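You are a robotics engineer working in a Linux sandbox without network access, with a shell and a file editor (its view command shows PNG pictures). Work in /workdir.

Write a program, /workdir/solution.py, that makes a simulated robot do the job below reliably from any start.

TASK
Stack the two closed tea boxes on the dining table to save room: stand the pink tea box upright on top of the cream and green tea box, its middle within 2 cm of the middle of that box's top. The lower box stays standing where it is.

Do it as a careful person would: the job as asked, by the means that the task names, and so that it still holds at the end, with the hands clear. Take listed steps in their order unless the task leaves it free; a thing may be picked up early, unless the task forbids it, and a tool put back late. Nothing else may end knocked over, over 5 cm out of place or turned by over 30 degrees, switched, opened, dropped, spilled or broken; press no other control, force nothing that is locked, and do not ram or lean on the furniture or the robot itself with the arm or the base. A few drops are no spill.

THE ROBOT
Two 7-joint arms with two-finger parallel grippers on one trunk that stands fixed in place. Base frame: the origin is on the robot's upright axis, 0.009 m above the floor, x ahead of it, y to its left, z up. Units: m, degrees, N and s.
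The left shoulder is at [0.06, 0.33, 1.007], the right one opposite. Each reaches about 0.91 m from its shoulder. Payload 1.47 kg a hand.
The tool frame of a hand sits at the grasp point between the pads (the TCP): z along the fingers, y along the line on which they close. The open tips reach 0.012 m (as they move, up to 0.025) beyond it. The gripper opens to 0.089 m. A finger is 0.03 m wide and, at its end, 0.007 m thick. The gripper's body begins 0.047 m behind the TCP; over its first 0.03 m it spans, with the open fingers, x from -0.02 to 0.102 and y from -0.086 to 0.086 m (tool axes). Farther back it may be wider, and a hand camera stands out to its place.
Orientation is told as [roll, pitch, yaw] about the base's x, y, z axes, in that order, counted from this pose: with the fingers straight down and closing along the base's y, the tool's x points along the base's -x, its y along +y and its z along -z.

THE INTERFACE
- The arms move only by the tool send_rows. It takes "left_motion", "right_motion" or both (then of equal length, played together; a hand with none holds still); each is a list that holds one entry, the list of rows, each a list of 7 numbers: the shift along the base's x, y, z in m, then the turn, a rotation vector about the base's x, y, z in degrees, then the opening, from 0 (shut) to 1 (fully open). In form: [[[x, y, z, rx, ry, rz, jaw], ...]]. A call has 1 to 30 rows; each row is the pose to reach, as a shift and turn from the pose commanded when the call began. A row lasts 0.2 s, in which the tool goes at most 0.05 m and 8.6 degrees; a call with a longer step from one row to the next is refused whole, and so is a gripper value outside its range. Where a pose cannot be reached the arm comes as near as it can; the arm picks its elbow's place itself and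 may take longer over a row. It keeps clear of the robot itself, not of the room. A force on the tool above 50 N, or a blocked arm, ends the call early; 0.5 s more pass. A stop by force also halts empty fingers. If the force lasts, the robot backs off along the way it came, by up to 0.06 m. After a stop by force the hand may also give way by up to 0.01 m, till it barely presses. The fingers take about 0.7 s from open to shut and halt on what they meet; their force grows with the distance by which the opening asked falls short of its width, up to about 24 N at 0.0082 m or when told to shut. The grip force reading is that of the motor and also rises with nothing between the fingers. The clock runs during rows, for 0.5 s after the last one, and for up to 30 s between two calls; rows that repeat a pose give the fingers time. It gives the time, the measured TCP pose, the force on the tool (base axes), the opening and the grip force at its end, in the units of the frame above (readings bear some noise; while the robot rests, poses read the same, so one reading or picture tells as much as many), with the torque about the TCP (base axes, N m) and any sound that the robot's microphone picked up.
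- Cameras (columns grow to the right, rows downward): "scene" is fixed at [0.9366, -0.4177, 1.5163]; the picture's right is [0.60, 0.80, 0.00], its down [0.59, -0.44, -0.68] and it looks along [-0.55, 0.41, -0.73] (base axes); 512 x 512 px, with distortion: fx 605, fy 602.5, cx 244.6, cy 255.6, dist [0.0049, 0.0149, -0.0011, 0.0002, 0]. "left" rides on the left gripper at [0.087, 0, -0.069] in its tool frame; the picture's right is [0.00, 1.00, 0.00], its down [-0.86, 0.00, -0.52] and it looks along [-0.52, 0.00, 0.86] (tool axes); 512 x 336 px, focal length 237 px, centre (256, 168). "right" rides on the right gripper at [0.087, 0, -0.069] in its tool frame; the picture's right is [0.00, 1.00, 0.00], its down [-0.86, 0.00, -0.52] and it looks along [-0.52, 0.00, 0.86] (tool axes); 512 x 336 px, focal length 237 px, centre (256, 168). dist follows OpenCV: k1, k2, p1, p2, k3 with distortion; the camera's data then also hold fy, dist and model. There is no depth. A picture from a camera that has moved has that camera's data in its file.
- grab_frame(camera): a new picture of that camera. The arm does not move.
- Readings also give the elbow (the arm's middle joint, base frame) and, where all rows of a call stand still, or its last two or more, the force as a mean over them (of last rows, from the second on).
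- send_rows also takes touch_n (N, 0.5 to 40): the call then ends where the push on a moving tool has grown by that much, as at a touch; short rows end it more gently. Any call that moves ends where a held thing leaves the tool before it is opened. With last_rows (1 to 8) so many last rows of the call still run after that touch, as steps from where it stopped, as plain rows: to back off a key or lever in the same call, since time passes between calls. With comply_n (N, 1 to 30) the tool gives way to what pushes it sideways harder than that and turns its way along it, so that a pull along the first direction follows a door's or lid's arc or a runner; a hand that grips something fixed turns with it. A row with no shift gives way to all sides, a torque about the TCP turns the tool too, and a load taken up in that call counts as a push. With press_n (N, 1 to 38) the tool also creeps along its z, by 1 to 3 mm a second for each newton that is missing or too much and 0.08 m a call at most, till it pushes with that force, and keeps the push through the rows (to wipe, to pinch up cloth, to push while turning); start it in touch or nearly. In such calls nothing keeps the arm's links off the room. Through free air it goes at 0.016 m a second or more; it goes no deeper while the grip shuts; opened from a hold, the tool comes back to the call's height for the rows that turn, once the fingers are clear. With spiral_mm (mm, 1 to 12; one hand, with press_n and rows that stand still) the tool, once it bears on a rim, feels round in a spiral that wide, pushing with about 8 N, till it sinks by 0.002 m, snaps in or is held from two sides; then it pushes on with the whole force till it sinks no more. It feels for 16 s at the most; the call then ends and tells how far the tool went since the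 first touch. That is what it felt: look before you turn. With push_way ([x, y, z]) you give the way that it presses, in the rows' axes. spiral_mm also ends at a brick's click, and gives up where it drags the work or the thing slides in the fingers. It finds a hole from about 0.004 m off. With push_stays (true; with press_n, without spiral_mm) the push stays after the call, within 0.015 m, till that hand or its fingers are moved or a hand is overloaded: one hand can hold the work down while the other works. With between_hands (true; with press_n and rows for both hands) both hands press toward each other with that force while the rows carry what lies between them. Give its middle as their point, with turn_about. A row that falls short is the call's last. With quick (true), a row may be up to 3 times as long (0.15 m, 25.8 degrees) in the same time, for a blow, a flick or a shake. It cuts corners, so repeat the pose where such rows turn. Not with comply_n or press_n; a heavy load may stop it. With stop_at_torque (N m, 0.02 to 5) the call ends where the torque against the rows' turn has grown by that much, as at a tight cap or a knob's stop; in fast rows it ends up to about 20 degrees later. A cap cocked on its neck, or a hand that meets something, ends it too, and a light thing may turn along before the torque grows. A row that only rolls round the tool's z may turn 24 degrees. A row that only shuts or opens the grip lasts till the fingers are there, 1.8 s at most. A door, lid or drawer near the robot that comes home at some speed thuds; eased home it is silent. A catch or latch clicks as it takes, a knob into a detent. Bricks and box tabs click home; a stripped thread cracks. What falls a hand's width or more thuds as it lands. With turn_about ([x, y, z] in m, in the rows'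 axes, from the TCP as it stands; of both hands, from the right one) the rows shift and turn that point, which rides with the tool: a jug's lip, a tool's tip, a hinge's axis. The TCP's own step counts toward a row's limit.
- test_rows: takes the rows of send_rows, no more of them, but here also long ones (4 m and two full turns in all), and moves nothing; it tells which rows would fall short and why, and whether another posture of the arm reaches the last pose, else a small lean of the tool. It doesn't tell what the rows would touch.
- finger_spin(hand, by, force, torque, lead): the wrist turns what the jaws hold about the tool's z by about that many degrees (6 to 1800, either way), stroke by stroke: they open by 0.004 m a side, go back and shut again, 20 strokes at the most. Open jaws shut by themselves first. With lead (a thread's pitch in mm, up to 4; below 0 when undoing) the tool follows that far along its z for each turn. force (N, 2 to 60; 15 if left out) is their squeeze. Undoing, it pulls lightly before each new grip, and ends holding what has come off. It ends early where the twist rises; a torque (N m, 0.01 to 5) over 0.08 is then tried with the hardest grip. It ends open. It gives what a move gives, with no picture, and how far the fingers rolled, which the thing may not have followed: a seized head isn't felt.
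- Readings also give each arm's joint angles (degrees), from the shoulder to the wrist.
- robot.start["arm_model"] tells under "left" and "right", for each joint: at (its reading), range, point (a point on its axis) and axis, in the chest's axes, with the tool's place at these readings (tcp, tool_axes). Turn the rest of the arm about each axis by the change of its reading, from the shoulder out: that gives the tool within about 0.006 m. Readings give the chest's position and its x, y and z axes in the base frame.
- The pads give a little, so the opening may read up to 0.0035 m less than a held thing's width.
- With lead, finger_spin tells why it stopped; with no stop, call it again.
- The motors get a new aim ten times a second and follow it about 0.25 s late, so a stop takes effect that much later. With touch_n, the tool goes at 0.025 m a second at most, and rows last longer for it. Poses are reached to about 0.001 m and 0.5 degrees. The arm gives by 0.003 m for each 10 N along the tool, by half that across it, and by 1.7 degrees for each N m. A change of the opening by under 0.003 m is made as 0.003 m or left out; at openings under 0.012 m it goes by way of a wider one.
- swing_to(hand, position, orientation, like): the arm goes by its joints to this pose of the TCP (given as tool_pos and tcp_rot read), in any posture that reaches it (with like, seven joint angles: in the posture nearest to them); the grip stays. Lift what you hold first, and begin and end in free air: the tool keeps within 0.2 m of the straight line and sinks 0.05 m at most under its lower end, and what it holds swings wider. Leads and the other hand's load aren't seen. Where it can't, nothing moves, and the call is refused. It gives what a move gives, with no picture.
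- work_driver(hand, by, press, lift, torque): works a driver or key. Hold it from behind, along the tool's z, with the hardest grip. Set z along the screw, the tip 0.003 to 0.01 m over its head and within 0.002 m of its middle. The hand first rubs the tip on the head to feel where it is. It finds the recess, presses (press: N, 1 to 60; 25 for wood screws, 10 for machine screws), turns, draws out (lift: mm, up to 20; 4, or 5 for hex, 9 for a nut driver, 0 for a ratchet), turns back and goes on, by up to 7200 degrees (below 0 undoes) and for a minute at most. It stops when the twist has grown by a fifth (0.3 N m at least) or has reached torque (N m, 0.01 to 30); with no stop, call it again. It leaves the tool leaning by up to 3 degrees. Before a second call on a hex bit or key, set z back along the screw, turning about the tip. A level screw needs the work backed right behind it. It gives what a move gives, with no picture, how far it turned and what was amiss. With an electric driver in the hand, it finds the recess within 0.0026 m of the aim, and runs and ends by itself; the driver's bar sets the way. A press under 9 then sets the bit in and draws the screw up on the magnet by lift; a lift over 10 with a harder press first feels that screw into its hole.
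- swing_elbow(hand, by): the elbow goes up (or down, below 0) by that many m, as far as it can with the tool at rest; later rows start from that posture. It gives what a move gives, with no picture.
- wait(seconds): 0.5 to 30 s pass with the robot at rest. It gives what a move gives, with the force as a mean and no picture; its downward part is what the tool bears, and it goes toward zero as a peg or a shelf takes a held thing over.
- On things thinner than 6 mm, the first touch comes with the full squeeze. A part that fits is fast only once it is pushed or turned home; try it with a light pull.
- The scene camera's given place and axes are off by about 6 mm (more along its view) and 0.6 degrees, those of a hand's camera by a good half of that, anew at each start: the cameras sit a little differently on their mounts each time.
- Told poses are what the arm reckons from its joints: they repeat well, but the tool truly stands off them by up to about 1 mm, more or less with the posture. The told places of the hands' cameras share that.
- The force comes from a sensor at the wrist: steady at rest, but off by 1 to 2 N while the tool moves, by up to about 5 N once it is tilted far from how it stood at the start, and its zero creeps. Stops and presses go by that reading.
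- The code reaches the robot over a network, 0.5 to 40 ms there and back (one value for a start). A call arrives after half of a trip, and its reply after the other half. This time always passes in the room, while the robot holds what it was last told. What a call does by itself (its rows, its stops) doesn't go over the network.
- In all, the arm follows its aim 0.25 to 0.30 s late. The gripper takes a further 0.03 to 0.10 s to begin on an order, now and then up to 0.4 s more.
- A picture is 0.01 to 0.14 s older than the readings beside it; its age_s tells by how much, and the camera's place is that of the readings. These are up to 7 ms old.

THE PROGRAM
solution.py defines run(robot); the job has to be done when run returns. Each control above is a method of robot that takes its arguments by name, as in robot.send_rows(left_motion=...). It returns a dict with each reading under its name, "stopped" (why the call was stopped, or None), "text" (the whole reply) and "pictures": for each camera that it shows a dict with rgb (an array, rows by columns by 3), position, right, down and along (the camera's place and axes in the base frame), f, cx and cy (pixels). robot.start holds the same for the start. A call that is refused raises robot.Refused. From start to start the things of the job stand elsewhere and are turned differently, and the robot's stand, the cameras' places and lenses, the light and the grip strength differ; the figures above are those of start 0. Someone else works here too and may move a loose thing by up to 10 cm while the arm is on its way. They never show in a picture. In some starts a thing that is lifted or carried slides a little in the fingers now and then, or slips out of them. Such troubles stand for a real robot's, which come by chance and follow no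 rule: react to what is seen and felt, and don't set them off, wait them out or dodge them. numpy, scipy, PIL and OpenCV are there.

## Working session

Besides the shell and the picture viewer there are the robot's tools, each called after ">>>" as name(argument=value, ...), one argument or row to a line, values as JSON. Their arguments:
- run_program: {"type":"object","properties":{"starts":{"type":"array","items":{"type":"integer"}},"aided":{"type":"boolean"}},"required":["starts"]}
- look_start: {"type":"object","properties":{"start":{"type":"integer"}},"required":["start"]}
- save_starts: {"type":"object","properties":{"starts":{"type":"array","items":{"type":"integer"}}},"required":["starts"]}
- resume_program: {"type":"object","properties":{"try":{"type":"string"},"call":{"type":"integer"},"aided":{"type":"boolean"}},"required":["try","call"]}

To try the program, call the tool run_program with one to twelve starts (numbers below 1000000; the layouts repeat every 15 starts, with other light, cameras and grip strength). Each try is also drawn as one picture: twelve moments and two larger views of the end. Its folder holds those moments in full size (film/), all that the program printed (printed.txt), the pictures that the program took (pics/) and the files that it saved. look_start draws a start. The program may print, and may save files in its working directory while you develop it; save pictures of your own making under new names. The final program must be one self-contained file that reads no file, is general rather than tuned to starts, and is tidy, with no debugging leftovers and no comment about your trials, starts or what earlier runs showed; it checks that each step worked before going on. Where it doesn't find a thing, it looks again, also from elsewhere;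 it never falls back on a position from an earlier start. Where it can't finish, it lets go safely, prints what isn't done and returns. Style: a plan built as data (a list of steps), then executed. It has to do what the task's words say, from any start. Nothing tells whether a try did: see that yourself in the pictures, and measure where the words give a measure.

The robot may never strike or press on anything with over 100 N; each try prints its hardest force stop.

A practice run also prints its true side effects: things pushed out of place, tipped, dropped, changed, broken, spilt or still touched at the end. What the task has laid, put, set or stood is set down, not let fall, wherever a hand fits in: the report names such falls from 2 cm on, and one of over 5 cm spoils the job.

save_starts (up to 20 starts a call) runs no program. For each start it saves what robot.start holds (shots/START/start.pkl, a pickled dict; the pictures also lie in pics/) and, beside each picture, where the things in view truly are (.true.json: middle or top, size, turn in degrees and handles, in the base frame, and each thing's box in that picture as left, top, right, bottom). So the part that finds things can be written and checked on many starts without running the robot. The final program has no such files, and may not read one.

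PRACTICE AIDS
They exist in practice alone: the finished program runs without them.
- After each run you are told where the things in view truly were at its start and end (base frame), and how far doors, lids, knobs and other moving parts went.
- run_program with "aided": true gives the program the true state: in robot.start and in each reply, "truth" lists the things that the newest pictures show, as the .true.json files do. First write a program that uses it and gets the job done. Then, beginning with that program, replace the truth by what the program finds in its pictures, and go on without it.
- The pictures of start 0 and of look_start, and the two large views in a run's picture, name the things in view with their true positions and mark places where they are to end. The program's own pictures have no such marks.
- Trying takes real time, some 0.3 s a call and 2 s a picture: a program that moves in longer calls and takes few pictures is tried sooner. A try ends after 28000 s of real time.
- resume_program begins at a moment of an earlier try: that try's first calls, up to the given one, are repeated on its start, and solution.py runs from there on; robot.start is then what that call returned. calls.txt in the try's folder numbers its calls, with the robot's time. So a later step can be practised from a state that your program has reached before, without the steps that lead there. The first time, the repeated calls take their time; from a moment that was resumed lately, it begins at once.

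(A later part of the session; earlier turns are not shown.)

```bash
cd /workdir && ls && ls runs | tail -20 && wc -l src/*.py && cat src/a_vision.py
```

```text
build.sh
crops.py
cur.py
data.py
dbg.py
kin.py
lg.sh
m_left.png
m_right.png
m_scene.png
mont.py
pics
rec.py
rect.py
res1.pkl
runs
s24.pkl
shots
solution.py
src
src_v1
start0
t1.py
t10.py
t11.py
t12.py
t13.py
t2.py
t3.py
t4.py
t5.out
t5.py
t6.py
t7.py
t8.py
t9.py
v.png
vis.py
vis0.py
016_start16
017_start25
018_start17
018_start20
018_start23
018_start26
018_start27
018_start28
018_start29
018_start30
018_start31
018_start33
019_start32
019_start34
019_start35
019_start36
019_start37
019_start38
019_start39
019_start40
  620 src/a_vision.py
  720 src/b_motion.py
   14 src/x_drag.py
   16 src/x_drop.py
   28 src/x_move.py
   70 src/z_debug.py
 1468 total
"""Stand the pink tea box upright on top of the cream and green tea box.

The boxes are found by fitting a model of their shape and print to the pictures. The job
itself is the list PLAN at the end of this file. Every step checks its own result; after a
setback the hand lets go safely and the list is begun again with a fresh look.
"""
from collections import namedtuple
from copy import deepcopy
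from functools import lru_cache
from itertools import product

import cv2
import numpy as np
from scipy.spatial.transform import Rotation

UP = np.array([0.0, 0.0, 1.0])
HALF = np.array([0.035, 0.0275, 0.055])   # half a tea box's width, depth and height
CORNERS = np.array(list(product((-1, 1), repeat=3))) * HALF
USUAL_TABLE_HEIGHT = 0.74                 # seeds the search; the true height is measured
HANDS = ("left", "right")
CAMERAS = ("scene",) + HANDS


class Setback(Exception):
    """A step did not have the result that it should have."""


# ---------------------------------------------------------------- geometry

class Pose(namedtuple("Pose", "p R")):
    """A place p and a rotation matrix R, or arrays of them."""

    def __matmul__(self, other):
        return Pose(self.to_world(other.p), self.R @ other.R)

    def inverse(self):
        return Pose(-self.R.T @ self.p, self.R.T)

    def shifted(self, by):
        return Pose(self.p + by, self.R)

    def to_world(self, points):
        return self.p + np.einsum("...ij,...j->...i", self.R, points)

    def to_local(self, points):
        return np.einsum("...ji,...j->...i", self.R, points - self.p)


def norm(vectors):
    return np.linalg.norm(vectors, axis=-1)


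def unit(vector):
    return vector / (norm(vector) + 1e-12)


def ramp(value, zero_at, one_at):
    return np.clip((value - zero_at) / (one_at - zero_at), 0, 1)


def turn_by(rotation_vectors):
    return Rotation.from_rotvec(rotation_vectors).as_matrix()


def yaw_by(degrees):
    return turn_by(np.multiply.outer(np.radians(degrees), UP))


def turn_between(start, end):
    return Rotation.from_matrix(end @ start.T).as_rotvec()


def degrees_between(start, end):
    return np.degrees(np.arccos(np.clip(((start * end).sum((-1, -2)) - 1) / 2, -1, 1)))


def turn_onto(direction, target):
    """The shortest turn that takes one unit vector onto another."""
    axis = np.cross(direction, target)
    return turn_by(unit(axis) * np.arctan2(norm(axis), direction @ target))


def is_near(one, other, metres, degrees):
    return (norm(one.p - other.p) < metres) & (degrees_between(one.R, other.R) < degrees)


def stretched(direction, across, along):
    """A matrix that scales differently along a direction and across it."""
    return across * np.eye(3) + (along - across) * np.outer(unit(direction), unit(direction))


def levelled(R):
    """The nearest orientation in which a box lies flat on one of its faces."""
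    axis = np.argmax(abs(R[2]))
    return turn_onto(R[:, axis] * np.sign(R[2, axis]), UP) @ R


def lean_of(R):
    return degrees_between(R, levelled(R))


def settled(R):
    """A box at rest that is nearly level is level."""
    return levelled(R) if lean_of(R) < 7 else R


def nearest_twin(box, other):
    """A box looks the same after a half turn; of the two poses, the one nearer to another."""
    twin = Pose(box.p, box.R * (-1, -1, 1))
    return min(box, twin, key=lambda pose: degrees_between(pose.R, other.R))


def half_height(R):
    return abs(R[2]) @ HALF


def is_upright(box):
    return box.R[2, 2] > 0.99


def distance_to_box(box, points):
    return norm(np.maximum(abs(box.to_local(points)) - HALF, 0))


UPRIGHT = np.eye(3)
LYING = list(turn_by(np.radians([(90, 0, 0), (-90, 0, 0), (0, 90, 0), (0, -90, 0)])))
FALLEN = LYING[::2] + [np.diag([1.0, -1.0, -1.0])]


# ---------------------------------------------------------------- a box in one picture

# The print of a face as patches: left, right, bottom and top in mm from the face's middle,
# then how dark the patch is and whether it is solid ink.
SIDE_PRINT = [(-28, 28, -55, -37.5, 1, 1), (-17, 17, -33, -16, 0.6, 0),
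              (-22, 20, -10, 21.5, 0.25, 0), (-23, 23, 30.5, 38, 0.5, 0),
              (-28, 28, 49.4, 50.7, 1, 0)]
FRONT_PRINT = [(-17, 17, 39, 45.5, 0.4, 0), (-28.5, 28.5, 17.5, 26.5, 0.5, 0),
               (-23, 23, 3, 10, 0.35, 0), (-13, 16, -30, -4, 0.7, 0),
               (-35, 35, -55, -33, 1, 1), (-11, 11, -46, -38, 0.7, 0)]
LID_PRINT = [(-35, 35, -28, -19.3, 1, 1), (-35, 35, 24, 25, 0.8, 0),
             (-30, -11, -1, 5.5, 0.45, 0), (-7.5, 11.5, -1, 5.5, 0.5, 0),
             (15.5, 24, 0, 5, 0.45, 0), (27, 31, -1.5, 4, 0.45, 0)]
PRINT = {
    "pink": (SIDE_PRINT, FRONT_PRINT + [(-35, 35, 50, 55, 1, 1), (-35, 35, -33, -29, 1, 1)],
             LID_PRINT),
    "green": (SIDE_PRINT, FRONT_PRINT + [(-35, -18, -33, -26, 1, 1), (17, 35, -33, -22, 1, 1)],
              LID_PRINT),
}
FACE_AXES = ((1, 2, 1), (0, 2, -1), (0, 1, 1))   # across, upward, sense of across
INK_HUE = {"pink": (16, 0.2), "green": (-118, 0.5)}   # chroma angle and its tolerance (a slope)
WOOD_HUES = (-42, -12)
EDGES = np.array([(a, (a + 1) % 3, (a + 2) % 3, i, j)
                  for a in range(3) for i in (-1, 1) for j in (-1, 1)])

GRID_STEP = 0.008
GRID = np.dstack(np.meshgrid(np.arange(0.2, 1.1, GRID_STEP), np.arange(-1.2, 1.2, GRID_STEP),
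                             [0.0]))
WEAK_MATCH, GOOD_MATCH, ENOUGH_SUPPORT = 0.5, 0.68, 0.24
DETAILS = (8, 5, 3)   # mm between the model's points, from coarse to fine
LEVEL_PLAY, LEANING_PLAY = np.diag([0, 0, 0.12]), np.diag([0.1, 0.1, 0.12])   # rad off a guess

Sighting = namedtuple("Sighting", "view pose score share")   # share: how much of it is in view


@lru_cache(maxsize=None)
def face_samples(kind, cell):
    """For the side, front and lid: points cell mm apart, their darkness and their ink."""
    faces = []
    for normal, ((across, upward, sense), patches) in enumerate(zip(FACE_AXES, PRINT[kind])):
        w, h = HALF[[across, upward]] * 1000 - 2.5
        u, v = np.meshgrid(np.arange(0.125 - w, w, 0.25), np.arange(0.125 - h, h, 0.25))
        sheet = np.dstack([u, v, 0 * u, 0 * u]).astype(np.float32)
        for left, right, bottom, top, dark, solid in patches:
            sheet[(u > left) & (u < right) & (v > bottom) & (v < top), 2:] = dark, solid
        size = round(2 * w / cell), round(2 * h / cell)
        u, v, dark, solid = cv2.resize(sheet, size, interpolation=cv2.INTER_AREA).reshape(-1, 4).T
        points = np.full((3, len(u)), HALF[normal], np.float32)
        points[across], points[upward] = sense * u / 1000, v / 1000
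        faces.append((points, dark.copy(), solid.copy()))
    return faces


@lru_cache(maxsize=None)
def edge_samples(count=14):
    points = np.zeros((3, len(EDGES), count), np.float32)
    for edge, (a, b, c, side_b, side_c) in enumerate(EDGES):
        points[a, edge] = np.linspace(-0.9, 0.9, count) * HALF[a]
        points[b, edge], points[c, edge] = side_b * HALF[b], side_c * HALF[c]
    return points.reshape(3, -1)


def way_round(channels, dark):
    """Samples of a lid, each row in the order in which it best follows the print."""
    light, clear = channels[0], channels[-1]
    mean_light = (clear * light).sum(1) / (clear.sum(1) + 1e-3)
    backward = clear * (light - mean_light[:, None]) @ (dark - dark[::-1]) > 0
    return [np.where(backward[:, None], channel[:, ::-1], channel) for channel in channels]


def climb(score, guess, shift, turn, rounds=7, tries=56):
    """The best-scoring pose near a guess; the matrices shift and turn say how far off it may be."""
    def poses(steps):
        return guess.p + steps[..., :3] @ shift.T, turn_by(steps[..., 3:] @ turn.T) @ guess.R

    random = np.random.default_rng(0)
    weights = np.log(tries // 4 + 0.5) - np.log(np.arange(1, tries // 4 + 1))
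    weights /= weights.sum()
    mean, spread = np.zeros(6), np.eye(6)
    for cell in DETAILS:
        spread = spread + 0.01 * np.eye(6)
        for _ in range(rounds):
            steps = random.standard_normal((tries, 6)) @ np.linalg.cholesky(spread).T
            steps[0] = 0
            scores = score(*poses(mean + steps), cell) - 0.001 * norm(mean + steps) ** 2
            best = steps[np.argsort(-scores)[:len(weights)]]
            mean = mean + weights @ best
            spread = 0.4 * spread + 0.6 * (best.T * weights) @ best
    return Pose(*poses(mean))


def colour_cast(picture):
    """A camera's tint, judged from the greyish things in a wide view of the room."""
    some = np.array(picture["rgb"], np.float32)[::3, ::3].reshape(-1, 3)
    peak = some.max(1)
    greys = some[(np.ptp(some, axis=1) < 0.25 * peak) & (peak > 90) & (peak < 250)]
    white = np.median(greys, 0) if len(greys) > 0.15 * len(some) else np.ones(3, np.float32)
    return white / white.mean()


class View:
    """One picture, undistorted and white-balanced, with its camera's told pose."""

    def __init__(self, camera, picture, cast):
        self.camera, self.f = camera, picture["f"]
        self.p = np.array(picture["position"], float)
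        self.axes = np.array([picture["right"], picture["down"], picture["along"]], float)
        lens = np.array([[self.f, 0, picture["cx"] - 0.5],
                         [0, picture.get("fy", self.f), picture["cy"] - 0.5], [0, 0, 1]])
        self.projection = lens @ self.axes
        rgb = np.array(picture["rgb"], np.float32) / cast
        self.size = rgb.shape[1::-1]
        if picture.get("dist") is not None:
            maps = cv2.initUndistortRectifyMap(lens, np.array(picture["dist"], float), None, lens,
                                               self.size, cv2.CV_32FC1)
            rgb = cv2.remap(rgb, *maps, cv2.INTER_LINEAR, borderMode=cv2.BORDER_REPLICATE)
        self.rgb = rgb
        r, g, b = cv2.split(cv2.GaussianBlur(rgb, (0, 0), 0.8))
        self.chroma = (r - g + 1j * (b - g)) / (r + g + b + 30)
        self.fingers = self._own_fingers((r + g + b < 200) & (abs(self.chroma) < 0.1))

    def _own_fingers(self, black):
        """The black shapes that reach into a hand camera's picture from below."""
        if self.camera not in HANDS:
            return np.zeros(black.shape, np.uint8)
        black[:int(0.55 * len(black))] = False
        black = cv2.morphologyEx(black.astype(np.uint8), cv2.MORPH_OPEN, np.ones((7, 7)))
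        labels = cv2.connectedComponents(black)[1]
        return black * np.isin(labels, labels[-12:])

    def project(self, points):
        rays = (points - self.p) @ self.projection.T
        return rays[..., :2] / np.maximum(rays[..., 2:], 1e-3)

    def depth(self, points):
        return (points - self.p) @ self.axes[2]

    def shows(self, points):
        pixels = self.project(points)
        return ((pixels > 0) & (pixels < self.size)).all(-1) & (self.depth(points) > 0.03)

    def bare_wood(self, height):
        """Which cells of GRID show the bare table top."""
        hue = np.angle(self.chroma, deg=True)
        wood = (abs(self.chroma) > 0.08) & (hue > WOOD_HUES[0]) & (hue < WOOD_HUES[1])
        pixels = self.project(GRID + height * UP).astype(np.float32)
        return cv2.remap(wood.astype(np.uint8), pixels, None, cv2.INTER_NEAREST)


class Matcher:
    """Fits the model of one box to the pixels of one view that are not hidden."""

    def __init__(self, view, kind, hidden):
        self.view, self.kind = view, kind
        self.clear = 1 - cv2.dilate(hidden, np.ones((5, 5))).astype(np.float32)
        hue, slope = INK_HUE[kind]
        tint = view.chroma * np.complex64(np.exp(-1j * np.radians(hue)))
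        aside = np.maximum(abs(tint.imag) - slope * np.maximum(tint.real, 0), 0)
        self.foreign = ramp(np.hypot(aside, np.minimum(tint.real, 0)), 0.035, 0.075)
        self.ink = ramp(tint.real, 0.08, 0.15) * (1 - self.foreign)
        self.levels = {}

    def _maps(self, blur):
        """The picture's tones and its edge directions, blurred by about so many pixels."""
        sigma = 2 ** (np.clip(round(2 * np.log2(blur)), -1, 7) / 2)
        if sigma not in self.levels:
            smooth = cv2.GaussianBlur(np.log(self.view.rgb + 25), (0, 0), max(sigma, 0.9))
            gx, gy = (cv2.Scharr(smooth, cv2.CV_32F, *way, scale=0.078 * np.hypot(sigma, 1))
                      for way in ((1, 0), (0, 1)))
            third = np.full(3, 1 / 3, np.float32)
            xx, yy, xy = gx * gx @ third, gy * gy @ third, gx * gy @ third
            strength = np.sqrt(xx + yy)
            scale = 1 / ((strength + 0.02) * (strength + 0.25))
            tones = np.dstack([self.view.rgb @ third / 255, self.ink, self.foreign, self.clear])
            self.levels[sigma] = (cv2.GaussianBlur(tones, (0, 0), sigma),
                                  np.dstack([(xx - yy) * scale, 2 * xy * scale, self.clear]))
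        return self.levels[sigma]

    def _sample(self, image, places, turns, points):
        projection = self.view.projection
        rays = (projection @ turns).astype(np.float32) @ points
        rays += ((places - self.view.p) @ projection.T).astype(np.float32)[:, :, None]
        depth = np.maximum(rays[:, 2], 1e-3)
        u, v = rays[:, 0] / depth, rays[:, 1] / depth
        return cv2.split(cv2.remap(image, u, v, cv2.INTER_LINEAR)), u, v

    def _print_match(self, tones, places, turns, eyes, cell):
        """How well the faces' print and colours agree, and what share of them is in view."""
        whole, seen, pattern, ink_seen, ink_due = 1e-6, 1e-9, 0, 0, 0
        for normal, (points, dark, solid) in enumerate(face_samples(self.kind, cell)):
            flip = np.ones((len(places), 1, 3))
            flip[:, 0, [normal, FACE_AXES[normal][0]]] = np.where(eyes[:, [normal]] < 0, -1, 1)
            channels, _, _ = self._sample(tones, places, turns * flip, points)
            light, ink, foreign, clear = way_round(channels, dark) if normal == 2 else channels
            to_eye = abs(eyes) - np.eye(3)[normal] * HALF
            area = np.maximum(to_eye[:, normal], 0) / norm(to_eye) ** 3 / HALF[normal] / len(dark)
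            weight = clear * clear * clear
            count, lit = weight.sum(1) + 1e-3, weight * light
            mean_light, mean_dark = lit.sum(1) / count, weight @ dark / count
            var_light = abs((lit * light).sum(1) / count - mean_light ** 2)
            var_dark = abs(weight @ dark ** 2 / count - mean_dark ** 2)
            correlation = (mean_light * mean_dark - lit @ dark / count) / np.sqrt(
                (var_light + (0.04 * mean_light) ** 2 + 1e-6) * (var_dark + 0.002))
            printed = (eyes[:, normal] > 0) | (normal < 2)
            whole = whole + area * len(dark)
            seen = seen + area * count
            pattern = pattern + area * (0.45 * count * np.where(printed, correlation, 0.5)
                                        - 0.5 * (weight * foreign).sum(1))
            ink_seen = ink_seen + area * printed * (weight * ink @ solid)
            ink_due = ink_due + area * printed * (weight @ solid)
        return pattern / seen + 0.2 * ink_seen / (ink_due + 0.01 * whole), seen / whole

    def _outline_match(self, directions, places, turns, eyes):
        """How well the box's visible edges lie along edges of the picture."""
        channels, u, v = self._sample(directions, places, turns, edge_samples())
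        cos, sin, clear, pixels = (a.reshape(len(places), len(EDGES), -1)
                                   for a in (*channels, u + 1j * v))
        line = pixels[..., -1:] - pixels[..., :1]
        across = -(line / (abs(line) + 1e-6)) ** 2
        faces_shown = sum(eyes[:, EDGES[:, k]] * EDGES[:, k + 2] > HALF[EDGES[:, k]] for k in (1, 2))
        weight = np.array([0, 1, 0.4])[faces_shown][..., None] * abs(line) * clear
        agreement = np.maximum(cos * across.real + sin * across.imag, -0.1)
        return (agreement * weight).sum((1, 2)) / (weight.sum((1, 2)) + 1e-6)

    def _match(self, places, turns, cell):
        view = self.view
        tones, directions = self._maps(0.00035 * cell * view.f / norm(places.mean(0) - view.p))
        eyes = np.einsum("nij,ni->nj", turns, view.p - places)
        pattern, share = self._print_match(tones, places, turns, eyes, cell)
        outline = self._outline_match(directions, places, turns, eyes)
        return (pattern + 0.55 * outline) * ramp(share, 0.1, 0.4), share

    def score(self, places, turns, cell):
        """The match of many poses at once, at a detail of cell mm."""
        return self._match(places, turns, cell)[0]

    def refine(self, guess, shift, turn):
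        return self.sighting(climb(self.score, guess, shift, turn))

    def sighting(self, pose):
        (score,), (share,) = self._match(pose.p[None], pose.R[None], DETAILS[-1])
        return Sighting(self.view, pose, score, share)

    def _worth_trying(self, places):
        """The places at which the picture has roughly the box's colours."""
        view = self.view
        places = places[view.shows(places)]
        pixels, scale = view.project(places), view.f / view.depth(places)[:, None]
        tinted = ramp(abs(view.chroma), 0.02, 0.05) * (1 - self.foreign) * self.clear
        sums = cv2.integral(np.dstack([tinted, self.foreign]))

        def mean_within(metres):
            (a, b), (c, d) = (np.clip(pixels + way * metres * scale, 0, view.size).astype(int).T
                              for way in (-1, 1))
            total = sums[d, c] - sums[d, a] - sums[b, c] + sums[b, a]
            return total / np.maximum((c - a) * (d - b), 1)[:, None]

        return places[(mean_within(0.04)[:, 0] > 0.12) & (mean_within(0.02)[:, 1] < 0.4)]

    def search(self, spots, rests, keep=4):
        """The best few poses of a box that rests on one of the spots in one of these ways."""
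        seeds = []
        for rest in rests:
            places = self._worth_trying(spots + half_height(rest) * UP)
            turns = yaw_by(np.arange(0, 360, 20)) @ rest
            for first in range(0, len(places), 40):
                some = places[first:first + 40]
                scores = self.score(np.repeat(some, len(turns), 0),
                                    np.tile(turns, (len(some), 1, 1)), 10).reshape(len(some), -1)
                seeds += [(row.max(), Pose(p, turns[row.argmax()])) for row, p in zip(scores, some)]
        distinct = []
        for _, pose in sorted(seeds, key=lambda seed: -seed[0]):
            if len(distinct) < keep and not any(is_near(nearest_twin(pose, other), other, 0.025, 30)
                                                for other in distinct):
                distinct.append(pose)
        return [self.refine(pose, stretched(pose.p - self.view.p, 0.005, 0.012),
                            LEVEL_PLAY if is_upright(pose) else LEANING_PLAY) for pose in distinct]


# ---------------------------------------------------------------- the boxes in all pictures

class Fusion:
    """A Kalman filter over the two boxes' places and the cameras' mounting errors."""

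    SLOTS = {"pink": slice(0, 3), "green": slice(3, 6),
             "scene": slice(6, 12), "left": slice(12, 18), "right": slice(18, 24)}

    def __init__(self):
        scene, hand = [0.006, 0.006, 0.009] + [0.011] * 3, [0.003] * 3 + [0.006] * 3
        self.state = np.zeros(24)
        self.covariance = np.diag(np.square([1.0] * 6 + scene + hand + hand))

    def place(self, kind):
        return self.state[self.SLOTS[kind]].copy()

    def _mount_effect(self, view, point):
        effect = np.zeros((3, len(self.state)))
        effect[:, self.SLOTS[view.camera]] = np.vstack(
            [view.axes, np.cross(view.axes, point - view.p)]).T
        return effect

    def seeming_shift(self, view, point):
        """By how much a point seems displaced in a view, and the covariance of that."""
        effect = self._mount_effect(view, point)
        return effect @ self.state, effect @ self.covariance @ effect.T

    def forget(self, kind, near):
        slot = self.SLOTS[kind]
        self.state[slot] = near
        self.covariance[slot] = self.covariance[:, slot] = 0
        self.covariance[slot, slot] = 0.05 ** 2 * np.eye(3)

    def absorb(self, kind, sighting):
        """Take a sighting in, unless it is at odds with what is known."""
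        view, place = sighting.view, sighting.pose.p
        effect = self._mount_effect(view, place)
        effect[:, self.SLOTS[kind]] = np.eye(3)
        distance = norm(place - view.p)
        noise = (1 + 2 * ramp(sighting.score, 0.7, WEAK_MATCH)) * stretched(
            place - view.p, 0.001 + 0.001 * distance, 0.001 + 0.015 * distance)
        surprise = place - effect @ self.state
        weight = np.linalg.inv(effect @ self.covariance @ effect.T + noise @ noise)
        if surprise @ weight @ surprise > 20:
            return False
        gain = self.covariance @ effect.T @ weight
        self.state += gain @ surprise
        self.covariance -= gain @ effect @ self.covariance
        return True


def hits(sightings):
    return [sighting for sighting in sightings if sighting.score > WEAK_MATCH]


def support(sightings):
    """Matches speak for a pose; a clear view of the place without a match speaks against it."""
    misses = sum(sighting.score < 0.3 and sighting.share > 0.8 for sighting in sightings)
    return sum(sighting.score - 0.4 for sighting in hits(sightings)) - 0.15 * misses


def sharpness(sighting):
    view = sighting.view
    return (sighting.score - 0.4) ** 2 * view.f / norm(sighting.pose.p - view.p)


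class Scene:
    """What is known of the table and the two boxes."""

    def __init__(self):
        self.fusion = Fusion()
        self.boxes = {}
        self.turns_seen = {}
        self.table_height = USUAL_TABLE_HEIGHT
        self.casts = {}
        self.views, self.robot_balls = [], np.zeros((0, 4))

    def see(self, pictures, robot_balls):
        self.casts = self.casts or {camera: colour_cast(pictures[camera]) for camera in pictures}
        self.views = [View(camera, pictures[camera], self.casts[camera]) for camera in pictures]
        self.robot_balls = robot_balls

    def bare_table(self):
        wood = np.max([view.bare_wood(self.table_height) for view in self.views], axis=0)
        return cv2.medianBlur(wood, 5)

    def _matcher(self, view, kind, guess=None):
        """A matcher that leaves out what the robot and the other box hide."""
        hidden = view.fingers.copy()
        for ball in self.robot_balls:
            middle, radius = ball[:3], ball[3]
            if view.depth(middle) < 0.16:
                continue
            if guess is not None:
                sight_line = np.linspace(middle, middle + 0.3 * unit(view.p - middle), 30)
                if distance_to_box(guess, sight_line[1:]).min() < 0.3 * radius:
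                    continue
            middle = middle + self.fusion.seeming_shift(view, middle)[0]
            cv2.circle(hidden, view.project(middle).astype(int).tolist(),
                       int(radius * view.f / view.depth(middle)), 1, -1)
        for name, box in self.boxes.items():
            if name != kind and guess is not None and norm(box.p - view.p) < norm(guess.p - view.p):
                corners = box.to_world(CORNERS) + self.fusion.seeming_shift(view, box.p)[0]
                if view.depth(corners).min() > 0.01:
                    outline = cv2.convexHull(view.project(corners).round().astype(np.int32))
                    cv2.fillConvexPoly(hidden, outline, 1)
        return Matcher(view, kind, hidden)

    def _fit_near(self, kind, guess, shift, views):
        """What these views show of a resting box within some shift of a guess."""
        guess, sightings = Pose(guess.p, settled(guess.R)), []
        for view in views:
            if view.shows(guess.to_world(CORNERS)).any():
                offset, doubt = self.fusion.seeming_shift(view, guess.p)
                sightings.append(self._matcher(view, kind, guess).refine(
                    guess.shifted(offset), np.linalg.cholesky(doubt + shift ** 2 * np.eye(3)),
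                    LEVEL_PLAY if lean_of(guess.R) < 1 else LEANING_PLAY))
        return sightings

    def _candidates(self, kind, rests):
        """What looks like this box, and more so than like the other one, anywhere on the table."""
        table = cv2.erode(cv2.dilate(self.bare_table(), np.ones((27, 27))), np.ones((19, 19)))
        spots = GRID[table > 0] + self.table_height * UP
        if kind == "pink" and "green" in self.boxes:
            under_green = norm((spots - self.boxes["green"].p)[:, :2]) < 0.04
            spots = np.vstack([spots, spots[under_green] + 2 * HALF * UP])
        for view in self.views:
            rival = self._matcher(view, "green" if kind == "pink" else "pink")
            for sighting in hits(self._matcher(view, kind).search(spots, rests)):
                foot = sighting.pose.p - half_height(sighting.pose.R) * UP
                if (norm(spots - foot).min() < 0.035
                        and sighting.score > rival.sighting(sighting.pose).score):
                    yield sighting

    def _search(self, kind, rests):
        """The sightings anywhere on the table that agree best with each other."""
        found = sorted(self._candidates(kind, rests), key=lambda sighting: sighting.score)
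        groups = {}
        for one in found:
            group = {other.view: other for other in found + [one]
                     if norm(other.pose.p - one.pose.p) < 0.045
                     and abs(np.diag(other.pose.R.T @ one.pose.R)).min() > 0.95}
            groups[frozenset(map(id, group.values()))] = list(group.values())
        best = sorted(groups.values(), key=support)[-3:]
        for group in best:
            others = [view for view in self.views if all(view is not s.view for s in group)]
            group += self._fit_near(kind, max(group, key=sharpness).pose, 0.01, others)
        return max(best, key=support, default=[])

    def _update(self, kind, sightings):
        """Believe what most sightings agree on: the box stands as before, or at a new place."""
        trials = []
        for anchor in [None] * (kind in self.turns_seen) + sightings:
            fusion = deepcopy(self.fusion)
            if anchor:
                fusion.forget(kind, anchor.pose.p)
            order = sorted(sightings, key=lambda s: (s is not anchor, -sharpness(s)))
            agreed = [sighting for sighting in order if fusion.absorb(kind, sighting)]
            if agreed:
                trials.append((support(agreed) + (0 if anchor else 0.15), anchor, fusion, agreed))
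        _, moved, self.fusion, agreed = max(trials, key=lambda trial: trial[0])
        best = max(agreed, key=sharpness).pose
        best = nearest_twin(best, self.boxes.get(kind, best))
        seen = [(nearest_twin(s.pose, best).R, sharpness(s)) for s in agreed]
        seen += [] if moved else self.turns_seen[kind]
        self.turns_seen[kind] = [(R, weight) for R, weight in seen if degrees_between(R, best.R) < 5]
        turns, weights = zip(*self.turns_seen[kind])
        turn = Rotation.from_matrix(np.array(turns)).mean(weights).as_matrix()
        self.boxes[kind] = Pose(self.fusion.place(kind), settled(turn))
        if kind == "green":
            self.table_height = self.boxes[kind].p[2] - HALF[2]

    def locate(self, kind):
        """Find a resting box in the newest views: where it last was, or else anywhere.

        Where it was seen at rest before, a weaker match is believed than at a new place.
        """
        nearby = self._fit_near(kind, self.boxes[kind], 0.005, self.views) if kind in self.boxes else []

        def credit(sightings):
            return support(sightings) + 0.15 * (sightings is nearby and kind in self.turns_seen)

        found = nearby
        for rests in [[UPRIGHT], FALLEN] if kind == "pink" else [[UPRIGHT]]:
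            if credit(found) < 0.43 or all(sighting.score < GOOD_MATCH for sighting in found):
                found = max(found, self._search(kind, rests), key=credit)
        if credit(found) > ENOUGH_SUPPORT:
            self._update(kind, hits(found))
        return credit(found) > ENOUGH_SUPPORT

    def locate_held(self, guess, pinch_axis):
        """Find the pink box in the fingers, where it may have slid or swivelled.

        One pose is fitted to all views at once, since each shows only a part of the box.
        """
        cameras = [(self._matcher(view, "pink", guess), self.fusion.seeming_shift(view, guess.p)[0])
                   for view in self.views]

        def joint_score(places, turns, cell):
            return sum(matcher.score(places + offset, turns, cell) for matcher, offset in cameras)

        fits = []
        for slide, swivel in ((0.004, 0.06), (0.012, 0.25)):
            pose = climb(joint_score, guess, stretched(pinch_axis, slide, 0.001),
                         stretched(pinch_axis, 0.005, swivel))
            sightings = [matcher.sighting(pose.shifted(offset)) for matcher, offset in cameras]
            fits.append((sum(sighting.score for sighting in sightings), pose, sightings))
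        _, pose, sightings = max(fits, key=lambda fit: fit[0])
        seen = support(hits(sightings)) > ENOUGH_SUPPORT
        self.boxes["pink"] = pose if seen else guess
        self.turns_seen.pop("pink", None)
        return seen
```

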